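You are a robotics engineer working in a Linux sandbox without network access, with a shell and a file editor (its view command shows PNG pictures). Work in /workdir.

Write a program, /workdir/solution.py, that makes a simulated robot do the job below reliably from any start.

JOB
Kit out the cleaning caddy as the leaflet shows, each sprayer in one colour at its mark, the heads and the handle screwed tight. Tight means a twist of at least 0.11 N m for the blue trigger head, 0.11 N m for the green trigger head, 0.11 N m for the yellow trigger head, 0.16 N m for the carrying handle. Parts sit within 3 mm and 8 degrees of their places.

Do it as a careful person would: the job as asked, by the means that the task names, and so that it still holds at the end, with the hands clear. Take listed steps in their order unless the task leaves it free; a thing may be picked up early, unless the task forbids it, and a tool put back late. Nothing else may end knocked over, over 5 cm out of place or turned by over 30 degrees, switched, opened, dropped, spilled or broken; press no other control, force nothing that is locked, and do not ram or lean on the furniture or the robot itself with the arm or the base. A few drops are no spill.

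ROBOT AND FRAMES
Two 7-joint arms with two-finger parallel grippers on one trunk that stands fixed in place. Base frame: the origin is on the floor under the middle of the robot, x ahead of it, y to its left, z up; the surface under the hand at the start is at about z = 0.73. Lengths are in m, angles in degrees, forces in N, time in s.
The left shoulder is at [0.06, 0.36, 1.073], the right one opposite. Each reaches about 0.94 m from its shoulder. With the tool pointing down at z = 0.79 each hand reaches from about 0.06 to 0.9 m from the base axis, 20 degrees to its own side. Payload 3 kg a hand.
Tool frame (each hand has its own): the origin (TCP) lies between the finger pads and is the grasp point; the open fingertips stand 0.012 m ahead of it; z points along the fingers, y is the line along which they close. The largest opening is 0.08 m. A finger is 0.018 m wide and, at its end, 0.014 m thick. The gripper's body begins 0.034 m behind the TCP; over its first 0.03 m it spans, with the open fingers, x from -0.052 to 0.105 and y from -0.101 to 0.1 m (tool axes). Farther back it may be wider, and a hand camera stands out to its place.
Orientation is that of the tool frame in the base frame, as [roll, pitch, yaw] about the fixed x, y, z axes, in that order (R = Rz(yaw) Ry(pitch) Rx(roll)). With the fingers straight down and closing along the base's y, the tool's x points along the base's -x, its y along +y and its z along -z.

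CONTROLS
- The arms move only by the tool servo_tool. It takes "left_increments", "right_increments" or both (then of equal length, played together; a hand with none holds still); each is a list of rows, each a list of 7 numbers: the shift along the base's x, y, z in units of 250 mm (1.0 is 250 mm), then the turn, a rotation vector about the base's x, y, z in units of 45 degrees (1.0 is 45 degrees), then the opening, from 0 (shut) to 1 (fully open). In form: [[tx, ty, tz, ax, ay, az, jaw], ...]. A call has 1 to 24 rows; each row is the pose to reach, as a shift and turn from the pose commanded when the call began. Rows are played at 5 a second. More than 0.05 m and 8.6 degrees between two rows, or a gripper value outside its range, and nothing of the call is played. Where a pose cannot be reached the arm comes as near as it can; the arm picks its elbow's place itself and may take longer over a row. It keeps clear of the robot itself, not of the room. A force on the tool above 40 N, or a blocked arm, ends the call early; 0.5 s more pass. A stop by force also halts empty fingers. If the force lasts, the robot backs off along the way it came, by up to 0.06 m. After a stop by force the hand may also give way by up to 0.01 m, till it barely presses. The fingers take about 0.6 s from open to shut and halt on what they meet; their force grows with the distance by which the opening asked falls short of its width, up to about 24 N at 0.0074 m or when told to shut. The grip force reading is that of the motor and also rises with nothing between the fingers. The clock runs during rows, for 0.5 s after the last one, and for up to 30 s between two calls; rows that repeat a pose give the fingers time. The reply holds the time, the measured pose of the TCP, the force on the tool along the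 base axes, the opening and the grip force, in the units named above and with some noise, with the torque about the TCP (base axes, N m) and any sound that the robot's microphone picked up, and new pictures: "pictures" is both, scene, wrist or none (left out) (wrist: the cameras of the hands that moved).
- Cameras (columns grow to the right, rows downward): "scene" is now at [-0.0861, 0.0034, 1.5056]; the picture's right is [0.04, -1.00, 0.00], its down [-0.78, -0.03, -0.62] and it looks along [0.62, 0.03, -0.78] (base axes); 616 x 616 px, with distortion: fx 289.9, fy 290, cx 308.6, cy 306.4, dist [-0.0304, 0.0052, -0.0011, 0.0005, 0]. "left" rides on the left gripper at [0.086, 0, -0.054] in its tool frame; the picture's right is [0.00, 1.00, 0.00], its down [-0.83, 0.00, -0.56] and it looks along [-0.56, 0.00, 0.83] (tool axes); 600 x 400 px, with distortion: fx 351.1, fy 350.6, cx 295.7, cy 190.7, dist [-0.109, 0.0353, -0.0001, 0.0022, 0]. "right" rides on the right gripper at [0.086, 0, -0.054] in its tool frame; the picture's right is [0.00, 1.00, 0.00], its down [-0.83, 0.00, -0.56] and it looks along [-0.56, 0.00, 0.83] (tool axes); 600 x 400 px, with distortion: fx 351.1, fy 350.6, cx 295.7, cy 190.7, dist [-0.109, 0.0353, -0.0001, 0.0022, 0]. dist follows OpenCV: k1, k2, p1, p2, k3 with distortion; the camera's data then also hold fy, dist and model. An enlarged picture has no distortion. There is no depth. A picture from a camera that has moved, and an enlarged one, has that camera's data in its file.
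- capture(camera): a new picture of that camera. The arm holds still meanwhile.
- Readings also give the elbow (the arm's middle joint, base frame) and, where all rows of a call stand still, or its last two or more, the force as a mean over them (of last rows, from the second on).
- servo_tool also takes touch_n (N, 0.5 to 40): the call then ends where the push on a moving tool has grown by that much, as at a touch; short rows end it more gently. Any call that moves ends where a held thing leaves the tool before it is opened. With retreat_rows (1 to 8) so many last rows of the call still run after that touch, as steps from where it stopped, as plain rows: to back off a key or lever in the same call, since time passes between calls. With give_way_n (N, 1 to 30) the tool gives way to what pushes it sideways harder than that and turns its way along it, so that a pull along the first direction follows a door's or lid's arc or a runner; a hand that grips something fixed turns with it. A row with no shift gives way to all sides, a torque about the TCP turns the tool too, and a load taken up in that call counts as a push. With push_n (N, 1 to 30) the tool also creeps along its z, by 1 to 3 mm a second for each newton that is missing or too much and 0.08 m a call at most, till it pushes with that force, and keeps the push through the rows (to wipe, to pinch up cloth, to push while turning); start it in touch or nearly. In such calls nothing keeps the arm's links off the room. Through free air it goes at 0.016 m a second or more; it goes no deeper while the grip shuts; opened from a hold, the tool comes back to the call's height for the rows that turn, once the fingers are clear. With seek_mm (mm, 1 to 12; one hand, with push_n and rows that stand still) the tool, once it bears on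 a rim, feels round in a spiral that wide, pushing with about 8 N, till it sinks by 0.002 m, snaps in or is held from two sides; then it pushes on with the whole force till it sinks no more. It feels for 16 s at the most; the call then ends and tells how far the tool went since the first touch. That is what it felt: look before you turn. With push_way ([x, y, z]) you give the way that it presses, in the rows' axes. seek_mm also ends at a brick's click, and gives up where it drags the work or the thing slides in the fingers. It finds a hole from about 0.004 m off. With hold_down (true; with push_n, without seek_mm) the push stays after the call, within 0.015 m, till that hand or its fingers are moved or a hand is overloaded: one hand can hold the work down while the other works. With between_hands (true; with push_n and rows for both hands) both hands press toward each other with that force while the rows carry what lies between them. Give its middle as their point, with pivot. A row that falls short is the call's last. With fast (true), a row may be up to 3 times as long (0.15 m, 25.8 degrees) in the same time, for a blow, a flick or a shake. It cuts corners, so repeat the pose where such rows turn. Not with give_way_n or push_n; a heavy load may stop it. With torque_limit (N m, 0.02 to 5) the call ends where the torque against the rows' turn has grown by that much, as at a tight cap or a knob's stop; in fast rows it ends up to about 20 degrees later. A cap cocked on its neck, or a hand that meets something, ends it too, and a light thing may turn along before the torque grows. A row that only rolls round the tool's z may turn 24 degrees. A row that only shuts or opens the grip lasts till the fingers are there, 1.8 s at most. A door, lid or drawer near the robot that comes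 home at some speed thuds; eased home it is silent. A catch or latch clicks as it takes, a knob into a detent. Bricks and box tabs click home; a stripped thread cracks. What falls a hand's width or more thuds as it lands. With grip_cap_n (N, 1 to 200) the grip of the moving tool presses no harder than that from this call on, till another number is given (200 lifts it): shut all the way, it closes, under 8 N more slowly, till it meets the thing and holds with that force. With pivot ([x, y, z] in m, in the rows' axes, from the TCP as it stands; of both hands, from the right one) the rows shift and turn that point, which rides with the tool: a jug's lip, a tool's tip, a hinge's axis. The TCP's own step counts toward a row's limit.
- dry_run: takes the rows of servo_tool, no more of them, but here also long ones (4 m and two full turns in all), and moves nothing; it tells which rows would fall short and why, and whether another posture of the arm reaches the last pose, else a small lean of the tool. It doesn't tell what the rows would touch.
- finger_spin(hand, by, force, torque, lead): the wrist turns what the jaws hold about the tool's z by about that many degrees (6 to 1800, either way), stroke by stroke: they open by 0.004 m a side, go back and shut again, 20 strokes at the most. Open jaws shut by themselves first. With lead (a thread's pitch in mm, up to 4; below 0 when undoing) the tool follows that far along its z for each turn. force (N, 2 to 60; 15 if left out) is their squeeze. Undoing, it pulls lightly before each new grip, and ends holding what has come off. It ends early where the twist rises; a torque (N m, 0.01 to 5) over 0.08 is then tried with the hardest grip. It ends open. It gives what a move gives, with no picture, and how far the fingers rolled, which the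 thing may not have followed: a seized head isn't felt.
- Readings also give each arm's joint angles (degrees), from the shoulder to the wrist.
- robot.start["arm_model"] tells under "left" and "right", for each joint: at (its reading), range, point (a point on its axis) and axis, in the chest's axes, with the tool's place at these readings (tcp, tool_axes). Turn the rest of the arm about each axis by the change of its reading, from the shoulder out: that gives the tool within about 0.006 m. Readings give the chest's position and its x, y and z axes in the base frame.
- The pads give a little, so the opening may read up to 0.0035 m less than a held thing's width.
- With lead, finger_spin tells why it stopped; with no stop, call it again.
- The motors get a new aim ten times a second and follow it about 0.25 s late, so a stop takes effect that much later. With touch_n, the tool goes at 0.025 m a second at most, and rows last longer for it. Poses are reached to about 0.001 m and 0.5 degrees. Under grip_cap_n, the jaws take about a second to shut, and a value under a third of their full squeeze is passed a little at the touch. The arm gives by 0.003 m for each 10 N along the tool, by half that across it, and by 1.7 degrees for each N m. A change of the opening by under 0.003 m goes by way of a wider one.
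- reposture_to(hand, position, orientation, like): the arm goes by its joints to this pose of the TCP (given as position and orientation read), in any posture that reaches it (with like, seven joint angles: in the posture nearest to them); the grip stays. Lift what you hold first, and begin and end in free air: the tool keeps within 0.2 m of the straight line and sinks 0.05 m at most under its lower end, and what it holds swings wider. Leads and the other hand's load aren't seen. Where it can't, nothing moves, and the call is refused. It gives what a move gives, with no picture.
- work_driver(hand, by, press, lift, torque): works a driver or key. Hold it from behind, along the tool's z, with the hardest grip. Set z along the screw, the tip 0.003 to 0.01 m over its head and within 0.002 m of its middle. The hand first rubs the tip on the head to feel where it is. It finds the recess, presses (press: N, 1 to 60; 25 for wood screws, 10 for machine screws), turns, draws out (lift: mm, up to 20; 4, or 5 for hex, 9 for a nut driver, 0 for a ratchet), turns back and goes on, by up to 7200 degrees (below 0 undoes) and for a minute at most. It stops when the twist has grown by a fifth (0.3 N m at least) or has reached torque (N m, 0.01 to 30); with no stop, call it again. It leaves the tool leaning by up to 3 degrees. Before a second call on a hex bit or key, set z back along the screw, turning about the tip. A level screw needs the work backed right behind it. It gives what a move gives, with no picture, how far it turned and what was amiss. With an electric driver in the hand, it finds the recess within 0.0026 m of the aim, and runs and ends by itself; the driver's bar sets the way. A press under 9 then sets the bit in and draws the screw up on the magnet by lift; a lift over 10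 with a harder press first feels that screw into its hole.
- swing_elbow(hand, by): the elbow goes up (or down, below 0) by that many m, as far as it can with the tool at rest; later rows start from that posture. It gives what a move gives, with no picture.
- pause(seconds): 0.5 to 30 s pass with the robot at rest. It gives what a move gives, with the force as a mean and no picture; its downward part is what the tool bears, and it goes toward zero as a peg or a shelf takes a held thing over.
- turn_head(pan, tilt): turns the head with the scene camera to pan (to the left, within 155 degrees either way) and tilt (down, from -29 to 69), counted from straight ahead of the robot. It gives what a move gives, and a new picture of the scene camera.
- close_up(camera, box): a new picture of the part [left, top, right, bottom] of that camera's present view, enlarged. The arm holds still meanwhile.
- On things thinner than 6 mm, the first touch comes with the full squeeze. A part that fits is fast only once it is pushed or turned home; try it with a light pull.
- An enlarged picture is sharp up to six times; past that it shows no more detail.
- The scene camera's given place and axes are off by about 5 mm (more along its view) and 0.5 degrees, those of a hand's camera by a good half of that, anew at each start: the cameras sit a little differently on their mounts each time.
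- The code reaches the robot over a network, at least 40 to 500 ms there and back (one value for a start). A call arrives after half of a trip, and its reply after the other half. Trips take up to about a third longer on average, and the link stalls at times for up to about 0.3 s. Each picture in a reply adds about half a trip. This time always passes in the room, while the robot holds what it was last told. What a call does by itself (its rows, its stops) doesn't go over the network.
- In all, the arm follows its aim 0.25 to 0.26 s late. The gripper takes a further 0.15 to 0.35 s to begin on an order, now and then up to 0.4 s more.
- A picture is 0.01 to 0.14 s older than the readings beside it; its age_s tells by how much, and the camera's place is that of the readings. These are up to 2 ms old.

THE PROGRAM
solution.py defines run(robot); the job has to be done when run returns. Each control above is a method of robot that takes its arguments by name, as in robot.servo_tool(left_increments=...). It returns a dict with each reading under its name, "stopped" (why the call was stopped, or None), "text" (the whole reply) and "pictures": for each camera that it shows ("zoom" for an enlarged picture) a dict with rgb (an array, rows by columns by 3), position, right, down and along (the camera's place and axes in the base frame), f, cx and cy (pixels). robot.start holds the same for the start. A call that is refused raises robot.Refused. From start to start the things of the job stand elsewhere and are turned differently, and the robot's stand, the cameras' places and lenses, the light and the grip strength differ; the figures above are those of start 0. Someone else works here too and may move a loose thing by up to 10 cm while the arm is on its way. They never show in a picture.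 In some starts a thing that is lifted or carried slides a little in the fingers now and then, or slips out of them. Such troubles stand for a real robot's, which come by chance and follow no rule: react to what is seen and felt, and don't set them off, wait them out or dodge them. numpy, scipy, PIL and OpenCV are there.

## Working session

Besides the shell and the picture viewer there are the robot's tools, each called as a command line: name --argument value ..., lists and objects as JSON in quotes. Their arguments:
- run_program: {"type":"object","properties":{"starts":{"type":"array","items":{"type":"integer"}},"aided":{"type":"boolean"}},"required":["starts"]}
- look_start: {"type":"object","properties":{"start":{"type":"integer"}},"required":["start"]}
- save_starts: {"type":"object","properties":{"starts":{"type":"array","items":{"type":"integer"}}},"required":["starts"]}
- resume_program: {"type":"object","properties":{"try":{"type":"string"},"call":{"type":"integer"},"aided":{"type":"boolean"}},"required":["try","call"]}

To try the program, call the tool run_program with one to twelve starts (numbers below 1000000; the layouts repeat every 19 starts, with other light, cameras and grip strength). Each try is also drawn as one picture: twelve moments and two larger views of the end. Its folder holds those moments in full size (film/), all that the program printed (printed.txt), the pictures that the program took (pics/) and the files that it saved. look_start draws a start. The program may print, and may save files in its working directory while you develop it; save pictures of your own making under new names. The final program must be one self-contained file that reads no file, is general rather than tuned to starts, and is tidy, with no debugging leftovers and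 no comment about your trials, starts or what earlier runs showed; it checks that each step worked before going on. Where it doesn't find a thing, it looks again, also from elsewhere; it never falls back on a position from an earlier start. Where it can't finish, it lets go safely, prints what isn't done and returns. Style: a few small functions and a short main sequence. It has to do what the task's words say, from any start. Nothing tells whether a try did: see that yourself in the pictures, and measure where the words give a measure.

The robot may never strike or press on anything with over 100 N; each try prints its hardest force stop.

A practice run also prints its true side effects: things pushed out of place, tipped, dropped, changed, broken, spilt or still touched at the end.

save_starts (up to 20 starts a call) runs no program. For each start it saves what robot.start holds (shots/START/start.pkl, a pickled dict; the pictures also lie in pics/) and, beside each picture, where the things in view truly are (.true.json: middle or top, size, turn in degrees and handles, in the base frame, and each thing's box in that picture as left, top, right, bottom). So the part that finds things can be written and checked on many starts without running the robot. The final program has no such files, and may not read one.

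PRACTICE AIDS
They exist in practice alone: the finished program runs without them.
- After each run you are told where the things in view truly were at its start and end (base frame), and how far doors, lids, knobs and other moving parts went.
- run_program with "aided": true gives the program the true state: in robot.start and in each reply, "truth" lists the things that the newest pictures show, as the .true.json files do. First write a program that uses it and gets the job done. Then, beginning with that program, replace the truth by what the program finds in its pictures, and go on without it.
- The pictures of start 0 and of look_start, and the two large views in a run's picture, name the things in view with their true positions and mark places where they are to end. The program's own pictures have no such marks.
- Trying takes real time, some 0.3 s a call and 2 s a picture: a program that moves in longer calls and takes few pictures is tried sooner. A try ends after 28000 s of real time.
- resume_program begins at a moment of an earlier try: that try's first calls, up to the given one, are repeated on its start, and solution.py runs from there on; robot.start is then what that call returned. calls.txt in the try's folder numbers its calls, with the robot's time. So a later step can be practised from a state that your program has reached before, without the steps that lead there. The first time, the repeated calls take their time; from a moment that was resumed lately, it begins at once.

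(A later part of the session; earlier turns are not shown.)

run_program --starts '[0,19,38,57,76,95]'

```text
start 0: the program ran to its end; ended at 51 s after 42 calls; force stops 0; side effects: none; picture: runs/006_start0/film.png
truly, at the start (base frame, m): cleaning caddy middle [0.585, -0.007, 0.751], turned -90.0 degrees; blue-banded bottle middle [0.698, 0.273, 0.782], turned -62.0 degrees; blue neck ring middle [0.463, 0.136, 0.734], turned 170.0 degrees; dip tube middle [0.558, 0.411, 0.797], turned -87.0 degrees; green-banded bottle middle [0.445, 0.044, 0.782], turned -3.0 degrees; green neck ring middle [0.433, 0.343, 0.734], turned 123.0 degrees; dip tube middle [0.561, 0.361, 0.797], turned -87.0 degrees; yellow-banded bottle middle [0.534, 0.205, 0.782], turned -99.0 degrees; yellow neck ring middle [0.375, 0.011, 0.734], turned 55.0 degrees; dip tube middle [0.563, 0.311, 0.797], turned -87.0 degrees; pumice block middle [0.596, -0.364, 0.748], turned 96.0 degrees; round scrubbing brush middle [0.727, -0.06, 0.76], turned 53.0 degrees; small orange funnel middle [0.44, -0.086, 0.759], turned -18.0 degrees; blue trigger head middle [0.441, -0.269, 0.756], turned -82.0 degrees; green trigger head middle [0.524, -0.42, 0.756], turned -71.0 degrees; yellow trigger head middle [0.527, -0.291, 0.756], turned -58.0 degrees
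truly, at the end (base frame, m): cleaning caddy middle [0.585, -0.007, 0.751], turned -90.0 degrees; blue-banded bottle middle [0.698, 0.273, 0.782], turned -62.0 degrees; blue neck ring middle [0.463, 0.136, 0.734], turned 170.0 degrees; dip tube middle [0.558, 0.411, 0.797], turned -87.0 degrees; green-banded bottle middle [0.445, 0.044, 0.782], turned -3.0 degrees; green neck ring middle [0.433, 0.343, 0.734], turned 123.0 degrees; dip tube middle [0.561, 0.361, 0.797], turned -87.0 degrees; yellow-banded bottle middle [0.534, 0.205, 0.782], turned -99.0 degrees; yellow neck ring middle [0.375, 0.011, 0.734], turned 55.0 degrees; dip tube middle [0.563, 0.311, 0.797], turned -87.0 degrees; pumice block middle [0.596, -0.364, 0.748], turned 96.0 degrees; round scrubbing brush middle [0.727, -0.06, 0.76], turned 53.0 degrees; small orange funnel middle [0.44, -0.086, 0.759], turned -18.0 degrees; blue trigger head middle [0.441, -0.269, 0.756], turned -82.0 degrees; green trigger head middle [0.524, -0.42, 0.756], turned -71.0 degrees; yellow trigger head middle [0.527, -0.291, 0.756], turned -58.0 degrees
.5 -0.3] [ 0. -0. -0.] 24.1 [0.2494, 0.3003, 1.3322]  0.79
 [-1.  0.  0.] 1 0 {} err [ 0.1  0.4 -0.2] [ 0. -0. -0.] 25.1 [0.2466, 0.2995, 1.3338]  0.66
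 [0. 1. 0.] 1 0 {} err [0.2 0.5 0.8] [ 0. -0. -0.] 26.1 [0.2451, 0.3029, 1.3335]  0.93
 [0. 1. 0.] 1 0 {} err [ 0.1 -0.5  0.8] [ 0. -0. -0.] 27.0 [0.2451, 0.3029, 1.3335]  0.83
 [0. 1. 0.] 1 0 {} err [ 0.  -0.8  0.8] [ 0. -0. -0.] 28.0 [0.2451, 0.3029, 1.3335]  0.88
 [0. 1. 0.] 1 0 {} err [-0.1 -0.6 -0.4] [ 0. -0. -0.] 29.1 [0.2451, 0.3029, 1.3335]  1.73
 [ 0. -1.  0.] 1 0 {} err [-0.1  0.4 -0.4] [ 0. -0. -0.] 30.0 [0.2451, 0.3029, 1.3335]  0.78
 [ 0. -1.  0.] 1 0 {} err [0.  0.2 0.6] [ 0. -0. -0.] 31.0 [0.2442, 0.3025, 1.3361]  0.77
 [ 0. -1.  0.] 1 0 {} err [ 0.   0.3 -0. ] [ 0. -0. -0.] 32.0 [0.2478, 0.2989, 1.3339]  0.83
 [ 0. -1.  0.] 1 0 {} err [0.1 0.1 0.7] [ 0. -0. -0.] 33.0 [0.2478, 0.2989, 1.3339]  0.63
 [  0.   0. -10.] 3 0 {'touch_n': 5} err [-0.1  0.4  0.8] [ 0. -0. -0.] 34.3 [0.2537, 0.2999, 1.3294]  0.8
 [  0.   0. -10.] 3 0 {'touch_n': 5} err [0.5 0.1 0.6] [ 0. -0. -0.] 35.8 [0.2588, 0.2968, 1.3235]  1.93
 [  0.   0. -10.] 3 0 {'touch_n': 5} err [0.2 0.4 0.4] [ 0. -0. -0.] 37.1 [0.2625, 0.2979, 1.32]  0.89
 [ 0.  0. 30.] 1 0 {} err [ 0.  -0.4 -0.2] [ 0. -0. -0.] 38.1 [0.2463, 0.3014, 1.3329]  0.77
 [  0.   0. -30.] 8 0 {'touch_n': 5} err [ 0.9 -0.1 -0.1] [ 0. -0. -0.] 40.5 [0.2609, 0.2947, 1.3223]  1.7
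 [  0.   0. 150.] 4 0 {} err [0.1 0.3 0. ] [ 0. -0. -0.] 42.1 [0.1946, 0.3142, 1.3648]  1.67
 [   0.    0. -150.] 4 0 {} err [-0.5  0.9 -1. ] [ 0. -0. -0.] 43.8 [0.2619, 0.2966, 1.3212]  1.63
 [0. 0. 0.] 1 0 {} err [-0.5  0.7 -0.9] [ 0. -0. -0.] 44.8 [0.2619, 0.2966, 1.3212]  0.86
 [-200.  100.  100.] 6 0 {} err [-1.5  1.3 -1. ] [-0.1 -0.2 -0. ] 46.8 [0.0185, 0.3518, 1.3941]  1.6
 [   0.    0. -100.] 3 0 {} err [ 0.1  0.5 -1.3] [-0.  0. -0.] 48.3 [0.1245, 0.3309, 1.3914]  2.15
 [0. 0. 0.] 1 0 {} err [ 0.1  0.7 -1.5] [-0.  0. -0.] 49.3 [0.1245, 0.3309, 1.3914]  0.68
 [0. 0. 0.] 1 0 {} err [ 0.1  0.7 -1.5] [-0.  0. -0.] 50.3 [0.1245, 0.3309, 1.3914]  0.63
{'stopped': None, 'text': 'left hand would fall short: row 1, 2 (row 1: the arm is stretched; short by 0.095 m and 0.0 degrees; another posture of the arm reaches the last pose)', 'left hand would fall short': 'row 1, 2 (row 1: the arm is stretched; short by 0.095 m and 0.0 degrees; another posture of the arm reaches the last pose)', 'pictures': {}}
{'stopped': None, 'text': 'every row is in reach', 'every row is in reach': '', 'pictures': {}}

start 19: the program ran to its end; ended at 44 s after 42 calls; force stops 0; side effects: none; picture: runs/006_start19/film.png
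truly, at the start (base frame, m): cleaning caddy middle [0.585, -0.007, 0.751], turned -90.0 degrees; blue-banded bottle middle [0.698, 0.273, 0.782], turned -62.0 degrees; blue neck ring middle [0.463, 0.136, 0.734], turned 170.0 degrees; dip tube middle [0.558, 0.411, 0.797], turned -87.0 degrees; green-banded bottle middle [0.445, 0.044, 0.782], turned -3.0 degrees; green neck ring middle [0.433, 0.343, 0.734], turned 123.0 degrees; dip tube middle [0.561, 0.361, 0.797], turned -87.0 degrees; yellow-banded bottle middle [0.534, 0.205, 0.782], turned -99.0 degrees; yellow neck ring middle [0.375, 0.011, 0.734], turned 55.0 degrees; dip tube middle [0.563, 0.311, 0.797], turned -87.0 degrees; pumice block middle [0.596, -0.364, 0.748], turned 96.0 degrees; round scrubbing brush middle [0.727, -0.06, 0.76], turned 53.0 degrees; small orange funnel middle [0.44, -0.086, 0.759], turned -18.0 degrees; blue trigger head middle [0.441, -0.269, 0.756], turned -82.0 degrees; green trigger head middle [0.524, -0.42, 0.756], turned -71.0 degrees; yellow trigger head middle [0.527, -0.291, 0.756], turned -58.0 degrees
truly, at the end (base frame, m): cleaning caddy middle [0.585, -0.007, 0.751], turned -90.0 degrees; blue-banded bottle middle [0.698, 0.273, 0.782], turned -62.0 degrees; blue neck ring middle [0.463, 0.136, 0.734], turned 170.0 degrees; dip tube middle [0.558, 0.411, 0.797], turned -87.0 degrees; green-banded bottle middle [0.445, 0.044, 0.782], turned -3.0 degrees; green neck ring middle [0.433, 0.343, 0.734], turned 123.0 degrees; dip tube middle [0.561, 0.361, 0.797], turned -87.0 degrees; yellow-banded bottle middle [0.534, 0.205, 0.782], turned -99.0 degrees; yellow neck ring middle [0.375, 0.011, 0.734], turned 55.0 degrees; dip tube middle [0.563, 0.311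, 0.797], turned -87.0 degrees; pumice block middle [0.596, -0.364, 0.748], turned 96.0 degrees; round scrubbing brush middle [0.727, -0.06, 0.76], turned 53.0 degrees; small orange funnel middle [0.44, -0.086, 0.759], turned -18.0 degrees; blue trigger head middle [0.441, -0.269, 0.756], turned -82.0 degrees; green trigger head middle [0.524, -0.42, 0.756], turned -71.0 degrees; yellow trigger head middle [0.527, -0.291, 0.756], turned -58.0 degrees
  0. -0.] 20.9 [0.2603, 0.321, 1.3284]  0.72
 [-1.  0.  0.] 1 0 {} err [ 0.1 -0.1 -0.5] [-0.  0. -0.] 21.8 [0.2622, 0.3202, 1.3236]  0.68
 [0. 1. 0.] 1 0 {} err [-0.1  0.9 -0.8] [-0.  0. -0.] 22.6 [0.2622, 0.3202, 1.3236]  1.29
 [0. 1. 0.] 1 0 {} err [-0.1 -0.1 -0.7] [-0.  0. -0.] 23.4 [0.2622, 0.3202, 1.3236]  0.51
 [0. 1. 0.] 1 0 {} err [-0.1  0.1 -0.8] [-0.  0. -0.] 24.3 [0.2599, 0.3212, 1.3287]  0.63
 [0. 1. 0.] 1 0 {} err [-0.3  0.2 -0.7] [-0.  0. -0.] 25.1 [0.2599, 0.3212, 1.3287]  0.54
 [ 0. -1.  0.] 1 0 {} err [ 0.2 -0.1 -1. ] [-0.  0. -0.] 25.9 [0.2639, 0.3193, 1.3248]  0.55
 [ 0. -1.  0.] 1 0 {} err [ 0.9 -0.7 -0.7] [-0.  0. -0.] 26.8 [0.2597, 0.3205, 1.326]  0.63
 [ 0. -1.  0.] 1 0 {} err [ 1.1 -0.9 -0.8] [-0.  0. -0.] 27.6 [0.2597, 0.3205, 1.326]  0.72
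 [ 0. -1.  0.] 1 0 {} err [-0.1 -0.9  0.2] [-0.  0. -0.] 28.4 [0.2583, 0.3183, 1.3259]  1.42
 [  0.   0. -10.] 3 0 {'touch_n': 5} err [ 0.2 -0.7  0.2] [-0.  0. -0.] 29.7 [0.2652, 0.3214, 1.3251]  0.89
 [  0.   0. -10.] 3 0 {'touch_n': 5} err [-0.3  0.4 -0.9] [-0.  0. -0.] 30.9 [0.2691, 0.3174, 1.3191]  1.0
 [  0.   0. -10.] 3 0 {'touch_n': 5} err [ 0.5 -0.4 -0.6] [-0.  0. -0.] 32.1 [0.2759, 0.3194, 1.3171]  1.01
 [ 0.  0. 30.] 1 0 {} err [1.1 0.8 0.5] [-0.  0. -0.] 33.0 [0.2626, 0.3214, 1.3282]  0.76
 [  0.   0. -30.] 8 0 {'touch_n': 5} err [-0.6  0.  -0.3] [-0.  0. -0.] 35.2 [0.2714, 0.3194, 1.3147]  2.49
 [  0.   0. 150.] 4 0 {} err [ 1.9 -0.3  1.9] [-0.  0. -0.] 36.6 [0.2113, 0.3257, 1.3615]  1.13
 [   0.    0. -150.] 4 0 {} err [-1.3  1.1 -0.5] [-0.  0. -0.] 38.1 [0.272, 0.3157, 1.3171]  1.12
 [0. 0. 0.] 1 0 {} err [-1.3  1.1 -0.5] [-0.  0. -0.] 38.9 [0.272, 0.3157, 1.3171]  1.24
 [-200.  100.  100.] 6 0 {} err [-1.4 -1.2 -1.2] [-0.1 -0.2 -0. ] 40.9 [0.0459, 0.3524, 1.3964]  1.31
 [   0.    0. -100.] 3 0 {} err [-1.7  1.  -1.2] [ 0.   0.1 -0. ] 42.1 [0.1395, 0.3446, 1.388]  0.8
 [0. 0. 0.] 1 0 {} err [-1.5  1.  -1.2] [ 0. -0. -0.] 43.1 [0.1395, 0.3446, 1.388]  0.68
 [0. 0. 0.] 1 0 {} err [-1.5  1.  -1.2] [ 0. -0. -0.] 43.9 [0.1395, 0.3446, 1.388]  0.64
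{'stopped': None, 'text': 'left hand would fall short: row 1, 2 (row 1: the arm is stretched; short by 0.133 m and 0.0 degrees; another posture of the arm reaches the last pose)', 'left hand would fall short': 'row 1, 2 (row 1: the arm is stretched; short by 0.133 m and 0.0 degrees; another posture of the arm reaches the last pose)', 'pictures': {}}
{'stopped': None, 'text': 'every row is in reach', 'every row is in reach': '', 'pictures': {}}

start 38: the program ran to its end; ended at 53 s after 42 calls; force stops 0; side effects: none; picture: runs/006_start38/film.png
truly, at the start (base frame, m): cleaning caddy middle [0.585, -0.007, 0.751], turned -90.0 degrees; blue-banded bottle middle [0.698, 0.273, 0.782], turned -62.0 degrees; blue neck ring middle [0.463, 0.136, 0.734], turned 170.0 degrees; dip tube middle [0.558, 0.411, 0.797], turned -87.0 degrees; green-banded bottle middle [0.445, 0.044, 0.782], turned -3.0 degrees; green neck ring middle [0.433, 0.343, 0.734], turned 123.0 degrees; dip tube middle [0.561, 0.361, 0.797], turned -87.0 degrees; yellow-banded bottle middle [0.534, 0.205, 0.782], turned -99.0 degrees; yellow neck ring middle [0.375, 0.011, 0.734], turned 55.0 degrees; dip tube middle [0.563, 0.311, 0.797], turned -87.0 degrees; pumice block middle [0.596, -0.364, 0.748], turned 96.0 degrees; round scrubbing brush middle [0.727, -0.06, 0.76], turned 53.0 degrees; small orange funnel middle [0.44, -0.086, 0.759], turned -18.0 degrees; blue trigger head middle [0.441, -0.269, 0.756], turned -82.0 degrees; green trigger head middle [0.524, -0.42, 0.756], turned -71.0 degrees; yellow trigger head middle [0.527, -0.291, 0.756], turned -58.0 degrees
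truly, at the end (base frame, m): cleaning caddy middle [0.585, -0.007, 0.751], turned -90.0 degrees; blue-banded bottle middle [0.698, 0.273, 0.782], turned -62.0 degrees; blue neck ring middle [0.463, 0.136, 0.734], turned 170.0 degrees; dip tube middle [0.558, 0.411, 0.797], turned -87.0 degrees; green-banded bottle middle [0.445, 0.044, 0.782], turned -3.0 degrees; green neck ring middle [0.433, 0.343, 0.734], turned 123.0 degrees; dip tube middle [0.561, 0.361, 0.797], turned -87.0 degrees; yellow-banded bottle middle [0.534, 0.205, 0.782], turned -99.0 degrees; yellow neck ring middle [0.375, 0.011, 0.734], turned 55.0 degrees; dip tube middle [0.563, 0.311, 0.797], turned -87.0 degrees; pumice block middle [0.596, -0.364, 0.748], turned 96.0 degrees; round scrubbing brush middle [0.727, -0.06, 0.76], turned 53.0 degrees; small orange funnel middle [0.44, -0.086, 0.759], turned -18.0 degrees; blue trigger head middle [0.441, -0.269, 0.756], turned -82.0 degrees; green trigger head middle [0.524, -0.42, 0.756], turned -71.0 degrees; yellow trigger head middle [0.527, -0.291, 0.756], turned -58.0 degrees
1.71
 [-1.  0.  0.] 1 0 {} err [ 0.6 -0.3  0.1] [0. 0. 0.] 25.0 [0.2618, 0.3105, 1.3239]  0.83
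 [-1.  0.  0.] 1 0 {} err [-0.1  1.   0.3] [0. 0. 0.] 26.0 [0.2579, 0.3111, 1.3235]  0.79
 [0. 1. 0.] 1 0 {} err [0.8 0.8 0.2] [0. 0. 0.] 27.1 [0.2593, 0.3103, 1.3234]  0.79
 [0. 1. 0.] 1 0 {} err [-0.3 -0.4  0.5] [0. 0. 0.] 28.1 [0.2631, 0.3095, 1.3259]  0.86
 [0. 1. 0.] 1 0 {} err [ 0.  -0.3  0.2] [0. 0. 0.] 29.1 [0.2574, 0.311, 1.323]  1.75
 [0. 1. 0.] 1 0 {} err [-0.1 -0.2  0.2] [0. 0. 0.] 30.2 [0.2574, 0.311, 1.323]  0.9
 [ 0. -1.  0.] 1 0 {} err [-0.3 -0.2  0. ] [0. 0. 0.] 31.2 [0.2627, 0.3118, 1.3253]  0.67
 [ 0. -1.  0.] 1 0 {} err [-0.2 -0.2  0.2] [0. 0. 0.] 32.3 [0.2597, 0.3104, 1.3288]  0.56
 [ 0. -1.  0.] 1 0 {} err [-0.6 -0.2  0.2] [0. 0. 0.] 33.3 [0.2597, 0.3104, 1.3288]  0.76
 [ 0. -1.  0.] 1 0 {} err [-0.2 -0.4  0.2] [0. 0. 0.] 34.4 [0.2597, 0.3104, 1.3288]  1.63
 [  0.   0. -10.] 3 0 {'touch_n': 5} err [-0.2 -0.5 -0.2] [0. 0. 0.] 35.9 [0.2654, 0.31, 1.3237]  0.99
 [  0.   0. -10.] 3 0 {'touch_n': 5} err [ 0.3  0.4 -0.5] [0. 0. 0.] 37.3 [0.2682, 0.3109, 1.3199]  1.09
 [  0.   0. -10.] 3 0 {'touch_n': 5} err [-0.2  0.2 -0.3] [0. 0. 0.] 38.8 [0.276, 0.3085, 1.3133]  1.12
 [ 0.  0. 30.] 1 0 {} err [-0.1  0.4 -0.1] [0. 0. 0.] 39.8 [0.2599, 0.3065, 1.3233]  1.63
 [  0.   0. -30.] 8 0 {'touch_n': 5} err [ 0.4  0.1 -0.5] [0. 0. 0.] 42.2 [0.2727, 0.3031, 1.3125]  2.07
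 [  0.   0. 150.] 4 0 {} err [0.6 1.  1.2] [0. 0. 0.] 43.8 [0.2137, 0.3184, 1.3598]  1.26
 [   0.    0. -150.] 4 0 {} err [-0.3  0.   0.5] [ 0.  -0.  -0.1] 45.4 [0.2728, 0.3044, 1.315]  2.14
 [0. 0. 0.] 1 0 {} err [-0.6  0.3  0. ] [0. 0. 0.] 46.5 [0.2728, 0.3044, 1.315]  0.78
 [-200.  100.  100.] 6 0 {} err [ 0.9 -2.2 -0.2] [-0.1 -0.3 -0. ] 48.5 [0.0471, 0.3519, 1.399]  1.47
 [   0.    0. -100.] 3 0 {} err [ 1.   1.4 -1.5] [-0.   0.1  0. ] 50.0 [0.1374, 0.3409, 1.3906]  1.07
 [0. 0. 0.] 1 0 {} err [ 1.2  1.3 -1.5] [-0. -0.  0.] 51.0 [0.1374, 0.3409, 1.3906]  1.57
 [0. 0. 0.] 1 0 {} err [ 1.2  1.3 -1.5] [-0. -0.  0.] 52.0 [0.1374, 0.3409, 1.3906]  0.72
{'stopped': None, 'text': 'left hand would fall short: row 1, 2 (row 1: the arm is stretched; short by 0.136 m and 0.0 degrees; another posture of the arm reaches the last pose)', 'left hand would fall short': 'row 1, 2 (row 1: the arm is stretched; short by 0.136 m and 0.0 degrees; another posture of the arm reaches the last pose)', 'pictures': {}}
{'stopped': None, 'text': 'every row is in reach', 'every row is in reach': '', 'pictures': {}}

start 57: the program ran to its end; ended at 48 s after 42 calls; force stops 0; side effects: none; picture: runs/006_start57/film.png
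truly, at the start (base frame, m): cleaning caddy middle [0.585, -0.007, 0.751], turned -90.0 degrees; blue-banded bottle middle [0.698, 0.273, 0.782], turned -62.0 degrees; blue neck ring middle [0.463, 0.136, 0.734], turned 171.0 degrees; dip tube middle [0.558, 0.411, 0.797], turned -87.0 degrees; green-banded bottle middle [0.445, 0.044, 0.782], turned -3.0 degrees; green neck ring middle [0.433, 0.343, 0.734], turned 123.0 degrees; dip tube middle [0.561, 0.361, 0.797], turned -87.0 degrees; yellow-banded bottle middle [0.534, 0.205, 0.782], turned -99.0 degrees; yellow neck ring middle [0.375, 0.012, 0.734], turned 56.0 degrees; dip tube middle [0.563, 0.311, 0.797], turned -87.0 degrees; pumice block middle [0.596, -0.364, 0.748], turned 96.0 degrees; round scrubbing brush middle [0.727, -0.059, 0.76], turned 53.0 degrees; small orange funnel middle [0.44, -0.086, 0.759], turned -18.0 degrees; blue trigger head middle [0.441, -0.269, 0.756], turned -82.0 degrees; green trigger head middle [0.524, -0.42, 0.756], turned -71.0 degrees; yellow trigger head middle [0.528, -0.291, 0.756], turned -58.0 degrees
truly, at the end (base frame, m): cleaning caddy middle [0.585, -0.007, 0.751], turned -90.0 degrees; blue-banded bottle middle [0.698, 0.273, 0.782], turned -62.0 degrees; blue neck ring middle [0.463, 0.136, 0.734], turned 171.0 degrees; dip tube middle [0.558, 0.411, 0.797], turned -87.0 degrees; green-banded bottle middle [0.445, 0.044, 0.782], turned -3.0 degrees; green neck ring middle [0.433, 0.343, 0.734], turned 123.0 degrees; dip tube middle [0.561, 0.361, 0.797], turned -87.0 degrees; yellow-banded bottle middle [0.534, 0.205, 0.782], turned -99.0 degrees; yellow neck ring middle [0.375, 0.012, 0.734], turned 56.0 degrees; dip tube middle [0.563, 0.311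, 0.797], turned -87.0 degrees; pumice block middle [0.596, -0.364, 0.748], turned 96.0 degrees; round scrubbing brush middle [0.727, -0.059, 0.76], turned 53.0 degrees; small orange funnel middle [0.44, -0.086, 0.759], turned -18.0 degrees; blue trigger head middle [0.441, -0.269, 0.756], turned -82.0 degrees; green trigger head middle [0.524, -0.42, 0.756], turned -71.0 degrees; yellow trigger head middle [0.528, -0.291, 0.756], turned -58.0 degrees
2 0.4 0. ] [-0. -0.  0.] 22.6 [0.2787, 0.3174, 1.3116]  1.37
 [-1.  0.  0.] 1 0 {} err [0.2 0.3 0. ] [-0. -0.  0.] 23.5 [0.2782, 0.3132, 1.312]  0.62
 [0. 1. 0.] 1 0 {} err [ 0.2  0.3 -0.3] [-0. -0.  0.] 24.3 [0.2782, 0.3132, 1.312]  0.53
 [0. 1. 0.] 1 0 {} err [0.2 0.5 0.3] [-0. -0.  0.] 25.1 [0.2788, 0.3214, 1.3163]  0.51
 [0. 1. 0.] 1 0 {} err [ 0.2 -0.6  0.3] [-0. -0.  0.] 26.0 [0.2788, 0.3214, 1.3163]  0.55
 [0. 1. 0.] 1 0 {} err [ 0.  -0.3 -0.2] [-0. -0.  0.] 26.8 [0.2788, 0.3214, 1.3163]  0.69
 [ 0. -1.  0.] 1 0 {} err [ 0.1 -0.6  0.2] [-0. -0.  0.] 27.8 [0.2788, 0.3214, 1.3163]  1.66
 [ 0. -1.  0.] 1 0 {} err [-0.2 -0.5  0. ] [-0. -0.  0.] 28.6 [0.2788, 0.3214, 1.3163]  0.61
 [ 0. -1.  0.] 1 0 {} err [-0.3 -0.7  0.1] [-0. -0.  0.] 29.5 [0.2772, 0.3192, 1.315]  0.66
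 [ 0. -1.  0.] 1 0 {} err [-0.2 -0.7 -0.2] [-0. -0.  0.] 30.3 [0.2797, 0.3196, 1.3127]  0.7
 [  0.   0. -10.] 3 0 {'touch_n': 5} err [ 0.6  0.1 -0.1] [-0. -0.  0.] 31.6 [0.2801, 0.3171, 1.3094]  0.97
 [  0.   0. -10.] 3 0 {'touch_n': 5} err [-0.2 -0.3  0.1] [-0. -0.  0.] 32.8 [0.2857, 0.3178, 1.3055]  1.03
 [  0.   0. -10.] 3 0 {'touch_n': 5} err [ 0.  -0.3 -0.3] [-0. -0.  0.] 34.0 [0.286, 0.3168, 1.3009]  1.94
 [ 0.  0. 30.] 1 0 {} err [ 0.  -0.2 -0.6] [-0. -0.  0.] 34.9 [0.2766, 0.3177, 1.3117]  0.66
 [  0.   0. -30.] 8 0 {'touch_n': 5} err [ 0.4 -0.4  0.2] [-0. -0.  0.] 37.1 [0.288, 0.3184, 1.3008]  1.73
 [  0.   0. 150.] 4 0 {} err [0.9 0.2 1.2] [-0. -0.  0.] 38.6 [0.251, 0.3258, 1.3364]  1.14
 [   0.    0. -150.] 4 0 {} err [0.8 0.8 0.8] [-0. -0.  0.] 40.0 [0.2847, 0.3146, 1.3052]  1.75
 [0. 0. 0.] 1 0 {} err [0.8 0.9 0.6] [-0. -0.  0.] 40.9 [0.2847, 0.3146, 1.3052]  0.64
 [-200.  100.  100.] 6 0 {} err [ 0.8  0.4 -0.5] [-0. -0.  0.] 43.5 [0.0767, 0.3565, 1.3995]  1.96
 [   0.    0. -100.] 3 0 {} err [ 0.3 -0.9 -1.1] [-0. -0.  0.] 44.7 [0.1411, 0.3508, 1.3871]  1.24
 [0. 0. 0.] 1 0 {} err [-0.7  0.1 -1.5] [-0. -0.  0.] 46.3 [0.1411, 0.3508, 1.3871]  2.05
 [0. 0. 0.] 1 0 {} err [-0.7  0.1 -1.6] [-0. -0.  0.] 47.2 [0.1411, 0.3508, 1.3871]  0.76
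{'stopped': None, 'text': 'left hand would fall short: row 1, 2 (row 1: the arm is stretched; short by 0.196 m and 0.0 degrees; another posture of the arm reaches the last pose)', 'left hand would fall short': 'row 1, 2 (row 1: the arm is stretched; short by 0.196 m and 0.0 degrees; another posture of the arm reaches the last pose)', 'pictures': {}}
{'stopped': None, 'text': 'every row is in reach', 'every row is in reach': '', 'pictures': {}}

start 76: the program ran to its end; ended at 47 s after 42 calls; force stops 0; side effects: none; picture: runs/006_start76/film.png
truly, at the start (base frame, m): cleaning caddy middle [0.585, -0.007, 0.751], turned -90.0 degrees; blue-banded bottle middle [0.698, 0.273, 0.782], turned -62.0 degrees; blue neck ring middle [0.463, 0.136, 0.734], turned 171.0 degrees; dip tube middle [0.558, 0.411, 0.797], turned -87.0 degrees; green-banded bottle middle [0.445, 0.044, 0.782], turned -3.0 degrees; green neck ring middle [0.433, 0.343, 0.734], turned 123.0 degrees; dip tube middle [0.561, 0.361, 0.797], turned -87.0 degrees; yellow-banded bottle middle [0.534, 0.205, 0.782], turned -99.0 degrees; yellow neck ring middle [0.375, 0.012, 0.734], turned 56.0 degrees; dip tube middle [0.563, 0.311, 0.797], turned -87.0 degrees; pumice block middle [0.596, -0.364, 0.748], turned 96.0 degrees; round scrubbing brush middle [0.727, -0.059, 0.76], turned 53.0 degrees; small orange funnel middle [0.44, -0.086, 0.759], turned -18.0 degrees; blue trigger head middle [0.441, -0.269, 0.756], turned -82.0 degrees; green trigger head middle [0.524, -0.42, 0.756], turned -71.0 degrees; yellow trigger head middle [0.528, -0.291, 0.756], turned -58.0 degrees
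truly, at the end (base frame, m): cleaning caddy middle [0.585, -0.007, 0.751], turned -90.0 degrees; blue-banded bottle middle [0.698, 0.273, 0.782], turned -62.0 degrees; blue neck ring middle [0.463, 0.136, 0.734], turned 171.0 degrees; dip tube middle [0.558, 0.411, 0.797], turned -87.0 degrees; green-banded bottle middle [0.445, 0.044, 0.782], turned -3.0 degrees; green neck ring middle [0.433, 0.343, 0.734], turned 123.0 degrees; dip tube middle [0.561, 0.361, 0.797], turned -87.0 degrees; yellow-banded bottle middle [0.534, 0.205, 0.782], turned -99.0 degrees; yellow neck ring middle [0.375, 0.012, 0.734], turned 56.0 degrees; dip tube middle [0.563, 0.311, 0.797], turned -87.0 degrees; pumice block middle [0.596, -0.364, 0.748], turned 96.0 degrees; round scrubbing brush middle [0.727, -0.059, 0.76], turned 53.0 degrees; small orange funnel middle [0.44, -0.086, 0.759], turned -18.0 degrees; blue trigger head middle [0.441, -0.269, 0.756], turned -82.0 degrees; green trigger head middle [0.524, -0.42, 0.756], turned -71.0 degrees; yellow trigger head middle [0.528, -0.291, 0.756], turned -58.0 degrees
} err [ 0.6 -0.3  0.8] [ 0. -0. -0.] 21.8 [0.2864, 0.3278, 1.304]  0.56
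 [-1.  0.  0.] 1 0 {} err [-0.2 -0.4  0.4] [ 0. -0. -0.] 22.7 [0.2861, 0.332, 1.3028]  1.37
 [0. 1. 0.] 1 0 {} err [ 0.1 -0.4 -0.7] [ 0. -0. -0.] 23.6 [0.286, 0.3305, 1.3013]  0.62
 [0. 1. 0.] 1 0 {} err [ 0.5 -0.1 -0.5] [ 0. -0. -0.] 24.4 [0.2887, 0.333, 1.3068]  0.68
 [0. 1. 0.] 1 0 {} err [-0.7  0.1 -0.4] [ 0. -0. -0.] 25.4 [0.287, 0.3336, 1.3056]  0.76
 [0. 1. 0.] 1 0 {} err [-0.5  0.1  0.8] [ 0. -0. -0.] 26.4 [0.2867, 0.3345, 1.3092]  0.74
 [ 0. -1.  0.] 1 0 {} err [0.6 0.1 0.7] [ 0. -0. -0.] 27.2 [0.2896, 0.3295, 1.3039]  0.66
 [ 0. -1.  0.] 1 0 {} err [ 0.5  0.  -0.2] [ 0. -0. -0.] 28.1 [0.2896, 0.3295, 1.3039]  1.51
 [ 0. -1.  0.] 1 0 {} err [ 0.5  1.  -0.1] [ 0. -0. -0.] 29.0 [0.2896, 0.3295, 1.3039]  0.67
 [ 0. -1.  0.] 1 0 {} err [0.6 0.6 0.2] [ 0. -0. -0.] 29.9 [0.2861, 0.329, 1.3037]  0.63
 [  0.   0. -10.] 3 0 {'touch_n': 5} err [0.3 0.2 0.1] [ 0. -0. -0.] 31.2 [0.2907, 0.3298, 1.3019]  0.94
 [  0.   0. -10.] 3 0 {'touch_n': 5} err [0.6 0.1 0.7] [ 0. -0. -0.] 32.5 [0.2964, 0.3285, 1.2967]  1.01
 [  0.   0. -10.] 3 0 {'touch_n': 5} err [-0.8 -0.2  0.3] [ 0. -0. -0.] 33.8 [0.2999, 0.329, 1.2936]  1.41
 [ 0.  0. 30.] 1 0 {} err [0.2 0.  0.6] [ 0.  -0.1 -0. ] 34.8 [0.2886, 0.33, 1.3056]  0.67
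 [  0.   0. -30.] 8 0 {'touch_n': 5} err [-0.4 -0.2  0.4] [ 0. -0. -0.] 37.1 [0.2993, 0.3279, 1.2964]  1.79
 [  0.   0. 150.] 4 0 {} err [-0.1 -0.3  1.6] [ 0. -0. -0.] 38.6 [0.2373, 0.3336, 1.3451]  1.22
 [   0.    0. -150.] 4 0 {} err [0.3 0.6 0.4] [ 0. -0. -0.] 40.1 [0.3022, 0.3291, 1.2926]  1.84
 [0. 0. 0.] 1 0 {} err [-0.1  1.   0.1] [ 0. -0. -0.] 41.0 [0.3022, 0.3291, 1.2926]  0.69
 [-200.  100.  100.] 6 0 {} err [0.2 0.  1. ] [ 0. -0. -0.] 43.6 [0.0939, 0.3609, 1.3981]  1.9
 [   0.    0. -100.] 3 0 {} err [ 0.3 -0.3 -1.4] [ 0. -0. -0.] 44.9 [0.1879, 0.359, 1.373]  1.75
 [0. 0. 0.] 1 0 {} err [ 0.4 -0.2 -1.6] [ 0. -0. -0.] 45.8 [0.1879, 0.359, 1.373]  0.62
 [0. 0. 0.] 1 0 {} err [ 0.4 -0.2 -1.6] [ 0. -0. -0.] 46.7 [0.1879, 0.359, 1.373]  0.66
{'stopped': None, 'text': 'left hand would fall short: row 1, 2 (row 1: the arm is stretched; short by 0.167 m and 0.0 degrees; another posture of the arm reaches the last pose)', 'left hand would fall short': 'row 1, 2 (row 1: the arm is stretched; short by 0.167 m and 0.0 degrees; another posture of the arm reaches the last pose)', 'pictures': {}}
{'stopped': None, 'text': 'every row is in reach', 'every row is in reach': '', 'pictures': {}}

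start 95: the program ran to its end; ended at 47 s after 42 calls; force stops 0; side effects: none; picture: runs/006_start95/film.png
truly, at the start (base frame, m): cleaning caddy middle [0.585, -0.007, 0.751], turned -90.0 degrees; blue-banded bottle middle [0.698, 0.273, 0.782], turned -62.0 degrees; blue neck ring middle [0.463, 0.136, 0.734], turned 170.0 degrees; dip tube middle [0.558, 0.411, 0.797], turned -87.0 degrees; green-banded bottle middle [0.445, 0.044, 0.782], turned -3.0 degrees; green neck ring middle [0.433, 0.343, 0.734], turned 123.0 degrees; dip tube middle [0.561, 0.361, 0.797], turned -87.0 degrees; yellow-banded bottle middle [0.534, 0.205, 0.782], turned -99.0 degrees; yellow neck ring middle [0.375, 0.011, 0.734], turned 55.0 degrees; dip tube middle [0.563, 0.311, 0.797], turned -87.0 degrees; pumice block middle [0.596, -0.364, 0.748], turned 96.0 degrees; round scrubbing brush middle [0.727, -0.06, 0.76], turned 53.0 degrees; small orange funnel middle [0.44, -0.086, 0.759], turned -18.0 degrees; blue trigger head middle [0.441, -0.269, 0.756], turned -82.0 degrees; green trigger head middle [0.524, -0.42, 0.756], turned -71.0 degrees; yellow trigger head middle [0.527, -0.291, 0.756], turned -58.0 degrees
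truly, at the end (base frame, m): cleaning caddy middle [0.585, -0.007, 0.751], turned -90.0 degrees; blue-banded bottle middle [0.698, 0.273, 0.782], turned -62.0 degrees; blue neck ring middle [0.463, 0.136, 0.734], turned 170.0 degrees; dip tube middle [0.558, 0.411, 0.797], turned -87.0 degrees; green-banded bottle middle [0.445, 0.044, 0.782], turned -3.0 degrees; green neck ring middle [0.433, 0.343, 0.734], turned 123.0 degrees; dip tube middle [0.561, 0.361, 0.797], turned -87.0 degrees; yellow-banded bottle middle [0.534, 0.205, 0.782], turned -99.0 degrees; yellow neck ring middle [0.375, 0.011, 0.734], turned 55.0 degrees; dip tube middle [0.563, 0.311, 0.797], turned -87.0 degrees; pumice block middle [0.596, -0.364, 0.748], turned 96.0 degrees; round scrubbing brush middle [0.727, -0.06, 0.76], turned 53.0 degrees; small orange funnel middle [0.44, -0.086, 0.759], turned -18.0 degrees; blue trigger head middle [0.441, -0.269, 0.756], turned -82.0 degrees; green trigger head middle [0.524, -0.42, 0.756], turned -71.0 degrees; yellow trigger head middle [0.527, -0.291, 0.756], turned -58.0 degrees
27, 1.3529]  1.35
 [-1.  0.  0.] 1 0 {} err [-0.1 -0.3  0.1] [0. 0. 0.] 22.9 [0.2209, 0.3301, 1.3524]  0.53
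 [-1.  0.  0.] 1 0 {} err [0.1 0.  0.2] [0. 0. 0.] 23.8 [0.2209, 0.3301, 1.3524]  0.67
 [0. 1. 0.] 1 0 {} err [0.  0.  0.4] [0. 0. 0.] 24.6 [0.2211, 0.3276, 1.3572]  0.69
 [0. 1. 0.] 1 0 {} err [0.2 0.1 0.2] [0. 0. 0.] 25.5 [0.2194, 0.3289, 1.3545]  0.66
 [0. 1. 0.] 1 0 {} err [0.2 0.  0.1] [0. 0. 0.] 26.3 [0.2194, 0.3289, 1.3545]  0.74
 [0. 1. 0.] 1 0 {} err [0.5 0.1 0.3] [0. 0. 0.] 27.2 [0.2194, 0.3289, 1.3545]  1.32
 [ 0. -1.  0.] 1 0 {} err [ 0.3 -0.2  0.5] [0. 0. 0.] 28.1 [0.2194, 0.3289, 1.3545]  0.64
 [ 0. -1.  0.] 1 0 {} err [0.3 0.1 0.4] [0. 0. 0.] 28.9 [0.2194, 0.3289, 1.3545]  0.54
 [ 0. -1.  0.] 1 0 {} err [ 0.1 -0.1  0. ] [0. 0. 0.] 29.8 [0.2219, 0.3304, 1.353]  0.49
 [ 0. -1.  0.] 1 0 {} err [-0.1  0.1  0.2] [0. 0. 0.] 30.7 [0.2236, 0.3279, 1.3555]  0.5
 [  0.   0. -10.] 3 0 {'touch_n': 5} err [-0.4 -0.1  0.1] [0. 0. 0.] 31.9 [0.2271, 0.3266, 1.3511]  0.76
 [  0.   0. -10.] 3 0 {'touch_n': 5} err [-0.2 -0.1  0.4] [0. 0. 0.] 33.2 [0.2332, 0.3242, 1.3482]  1.46
 [  0.   0. -10.] 3 0 {'touch_n': 5} err [-0.3  0.2  0.4] [0. 0. 0.] 34.5 [0.2388, 0.3254, 1.3456]  0.97
 [ 0.  0. 30.] 1 0 {} err [-0.5  0.6  0.1] [0. 0. 0.] 35.3 [0.2233, 0.3257, 1.3553]  0.7
 [  0.   0. -30.] 8 0 {'touch_n': 5} err [-0.3 -0.2  0. ] [0. 0. 0.] 37.6 [0.2393, 0.3246, 1.3441]  1.46
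 [  0.   0. 150.] 4 0 {} err [-0.9 -0.2  0.5] [ 0.  -0.  -0.1] 39.0 [0.1719, 0.331, 1.3809]  2.04
 [   0.    0. -150.] 4 0 {} err [-1.1 -1.1  0.1] [0. 0. 0.] 40.5 [0.2368, 0.3261, 1.3438]  1.15
 [0. 0. 0.] 1 0 {} err [-1.1 -0.7 -0.1] [0. 0. 0.] 41.4 [0.2368, 0.3261, 1.3438]  0.66
 [-200.  100.  100.] 6 0 {} err [-0.8 -1.4 -1. ] [-0.1 -0.2 -0. ] 43.2 [-0.0166, 0.3546, 1.3879]  1.45
 [   0.    0. -100.] 3 0 {} err [-1.5 -0.4 -0.1] [0.  0.1 0. ] 44.5 [0.0734, 0.3478, 1.4003]  1.79
 [0. 0. 0.] 1 0 {} err [-1.4 -0.3  0. ] [0. 0. 0.] 45.4 [0.0715, 0.3474, 1.3991]  0.57
 [0. 0. 0.] 1 0 {} err [-1.4 -0.3  0. ] [0. 0. 0.] 46.2 [0.0715, 0.3474, 1.3991]  0.59
{'stopped': None, 'text': 'left hand would fall short: row 1, 2 (row 1: the arm is stretched; short by 0.094 m and 0.0 degrees; another posture of the arm reaches the last pose)', 'left hand would fall short': 'row 1, 2 (row 1: the arm is stretched; short by 0.094 m and 0.0 degrees; another posture of the arm reaches the last pose)', 'pictures': {}}
{'stopped': None, 'text': 'every row is in reach', 'every row is in reach': '', 'pictures': {}}
```

```bash
cd /workdir; ls runs; cat runs/*_start19/printed.txt
```

```text
002_start0
004_start0
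005_start0
006_start0
006_start19
006_start38
006_start57
006_start76
006_start95
 [ 130. -130. -120.] 6 0 {} err [-0.7 -0.5 -2. ] [ 0.1  0.1 -0.1] 1.9 [0.2605, 0.3211, 1.3275]  1.57
 [0. 0. 0.] 1 0 {} err [-0.7 -0.6 -1.8] [-0.  0. -0.] 2.8 [0.2615, 0.3208, 1.3307]  0.62
 [0. 0. 0.] 1 0 {} err [-0.6 -0.6 -1.8] [-0.  0. -0.] 3.6 [0.2615, 0.3208, 1.3307]  0.63
 [0. 0. 0.] 1 5 {} err [-0.6 -0.6 -1.8] [-0.  0. -0.] 5.4 [0.2615, 0.3208, 1.3307]  1.21
pause [-0.7 -0.6 -1.8]
 [  0.   0. -10.] 2 0 {} err [-0.7  0.5 -0.1] [-0.  0. -0.] 9.1 [0.2649, 0.3193, 1.3219]  0.73
 [  0.   0. -10.] 2 0 {} err [-0.2  0.8 -0.5] [-0.  0. -0.] 10.1 [0.2714, 0.3194, 1.3218]  0.72
 [  0.   0. -10.] 2 0 {} err [-0.3 -0.8 -0.4] [-0.  0. -0.] 11.2 [0.2761, 0.3192, 1.3132]  0.77
 [0. 0. 0.] 1 0 {} err [-0.3 -0.8 -0.4] [-0.  0. -0.] 12.0 [0.2761, 0.3192, 1.3132]  1.31
 [ 0.  0. 10.] 2 0 {} err [ 1.1 -0.5 -0.1] [-0.  0. -0.] 13.0 [0.2712, 0.3203, 1.3208]  0.74
 [ 0.  0. 10.] 2 0 {} err [-0.4  0.3 -0.5] [-0.  0. -0.] 14.1 [0.2633, 0.3221, 1.3243]  0.6
 [ 0.  0. 10.] 2 0 {} err [-1.4  1.1 -0.2] [-0.  0. -0.] 15.1 [0.2587, 0.3185, 1.3274]  0.77
 [1. 0. 0.] 1 0 {} err [-0.6  1.2  0.2] [-0.  0. -0.] 15.9 [0.2593, 0.3242, 1.3275]  0.61
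 [1. 0. 0.] 1 0 {} err [-0.8  1.2 -0.9] [-0.  0. -0.] 16.8 [0.2588, 0.3227, 1.327]  0.61
 [1. 0. 0.] 1 0 {} err [ 0.   0.8 -0.7] [-0.  0. -0.] 17.6 [0.2625, 0.3218, 1.3254]  1.19
 [1. 0. 0.] 1 0 {} err [0.2 0.8 0.3] [-0.  0. -0.] 18.4 [0.2625, 0.3218, 1.3254]  0.46
 [-1.  0.  0.] 1 0 {} err [-0.1  0.8  0.2] [-0.  0. -0.] 19.3 [0.2623, 0.325, 1.3254]  0.67
 [-1.  0.  0.] 1 0 {} err [0.  0.7 0.4] [-0.  0. -0.] 20.1 [0.2616, 0.3187, 1.3264]  0.74
 [-1.  0.  0.] 1 0 {} err [-0.1 -0.4 -0.6] [-0.  0. -0.] 20.9 [0.2603, 0.321, 1.3284]  0.72
 [-1.  0.  0.] 1 0 {} err [ 0.1 -0.1 -0.5] [-0.  0. -0.] 21.8 [0.2622, 0.3202, 1.3236]  0.68
 [0. 1. 0.] 1 0 {} err [-0.1  0.9 -0.8] [-0.  0. -0.] 22.6 [0.2622, 0.3202, 1.3236]  1.29
 [0. 1. 0.] 1 0 {} err [-0.1 -0.1 -0.7] [-0.  0. -0.] 23.4 [0.2622, 0.3202, 1.3236]  0.51
 [0. 1. 0.] 1 0 {} err [-0.1  0.1 -0.8] [-0.  0. -0.] 24.3 [0.2599, 0.3212, 1.3287]  0.63
 [0. 1. 0.] 1 0 {} err [-0.3  0.2 -0.7] [-0.  0. -0.] 25.1 [0.2599, 0.3212, 1.3287]  0.54
 [ 0. -1.  0.] 1 0 {} err [ 0.2 -0.1 -1. ] [-0.  0. -0.] 25.9 [0.2639, 0.3193, 1.3248]  0.55
 [ 0. -1.  0.] 1 0 {} err [ 0.9 -0.7 -0.7] [-0.  0. -0.] 26.8 [0.2597, 0.3205, 1.326]  0.63
 [ 0. -1.  0.] 1 0 {} err [ 1.1 -0.9 -0.8] [-0.  0. -0.] 27.6 [0.2597, 0.3205, 1.326]  0.72
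 [ 0. -1.  0.] 1 0 {} err [-0.1 -0.9  0.2] [-0.  0. -0.] 28.4 [0.2583, 0.3183, 1.3259]  1.42
 [  0.   0. -10.] 3 0 {'touch_n': 5} err [ 0.2 -0.7  0.2] [-0.  0. -0.] 29.7 [0.2652, 0.3214, 1.3251]  0.89
 [  0.   0. -10.] 3 0 {'touch_n': 5} err [-0.3  0.4 -0.9] [-0.  0. -0.] 30.9 [0.2691, 0.3174, 1.3191]  1.0
 [  0.   0. -10.] 3 0 {'touch_n': 5} err [ 0.5 -0.4 -0.6] [-0.  0. -0.] 32.1 [0.2759, 0.3194, 1.3171]  1.01
 [ 0.  0. 30.] 1 0 {} err [1.1 0.8 0.5] [-0.  0. -0.] 33.0 [0.2626, 0.3214, 1.3282]  0.76
 [  0.   0. -30.] 8 0 {'touch_n': 5} err [-0.6  0.  -0.3] [-0.  0. -0.] 35.2 [0.2714, 0.3194, 1.3147]  2.49
 [  0.   0. 150.] 4 0 {} err [ 1.9 -0.3  1.9] [-0.  0. -0.] 36.6 [0.2113, 0.3257, 1.3615]  1.13
 [   0.    0. -150.] 4 0 {} err [-1.3  1.1 -0.5] [-0.  0. -0.] 38.1 [0.272, 0.3157, 1.3171]  1.12
 [0. 0. 0.] 1 0 {} err [-1.3  1.1 -0.5] [-0.  0. -0.] 38.9 [0.272, 0.3157, 1.3171]  1.24
 [-200.  100.  100.] 6 0 {} err [-1.4 -1.2 -1.2] [-0.1 -0.2 -0. ] 40.9 [0.0459, 0.3524, 1.3964]  1.31
 [   0.    0. -100.] 3 0 {} err [-1.7  1.  -1.2] [ 0.   0.1 -0. ] 42.1 [0.1395, 0.3446, 1.388]  0.8
 [0. 0. 0.] 1 0 {} err [-1.5  1.  -1.2] [ 0. -0. -0.] 43.1 [0.1395, 0.3446, 1.388]  0.68
 [0. 0. 0.] 1 0 {} err [-1.5  1.  -1.2] [ 0. -0. -0.] 43.9 [0.1395, 0.3446, 1.388]  0.64
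{'stopped': None, 'text': 'left hand would fall short: row 1, 2 (row 1: the arm is stretched; short by 0.133 m and 0.0 degrees; another posture of the arm reaches the last pose)', 'left hand would fall short': 'row 1, 2 (row 1: the arm is stretched; short by 0.133 m and 0.0 degrees; another posture of the arm reaches the last pose)', 'pictures': {}}
{'stopped': None, 'text': 'every row is in reach', 'every row is in reach': '', 'pictures': {}}
```

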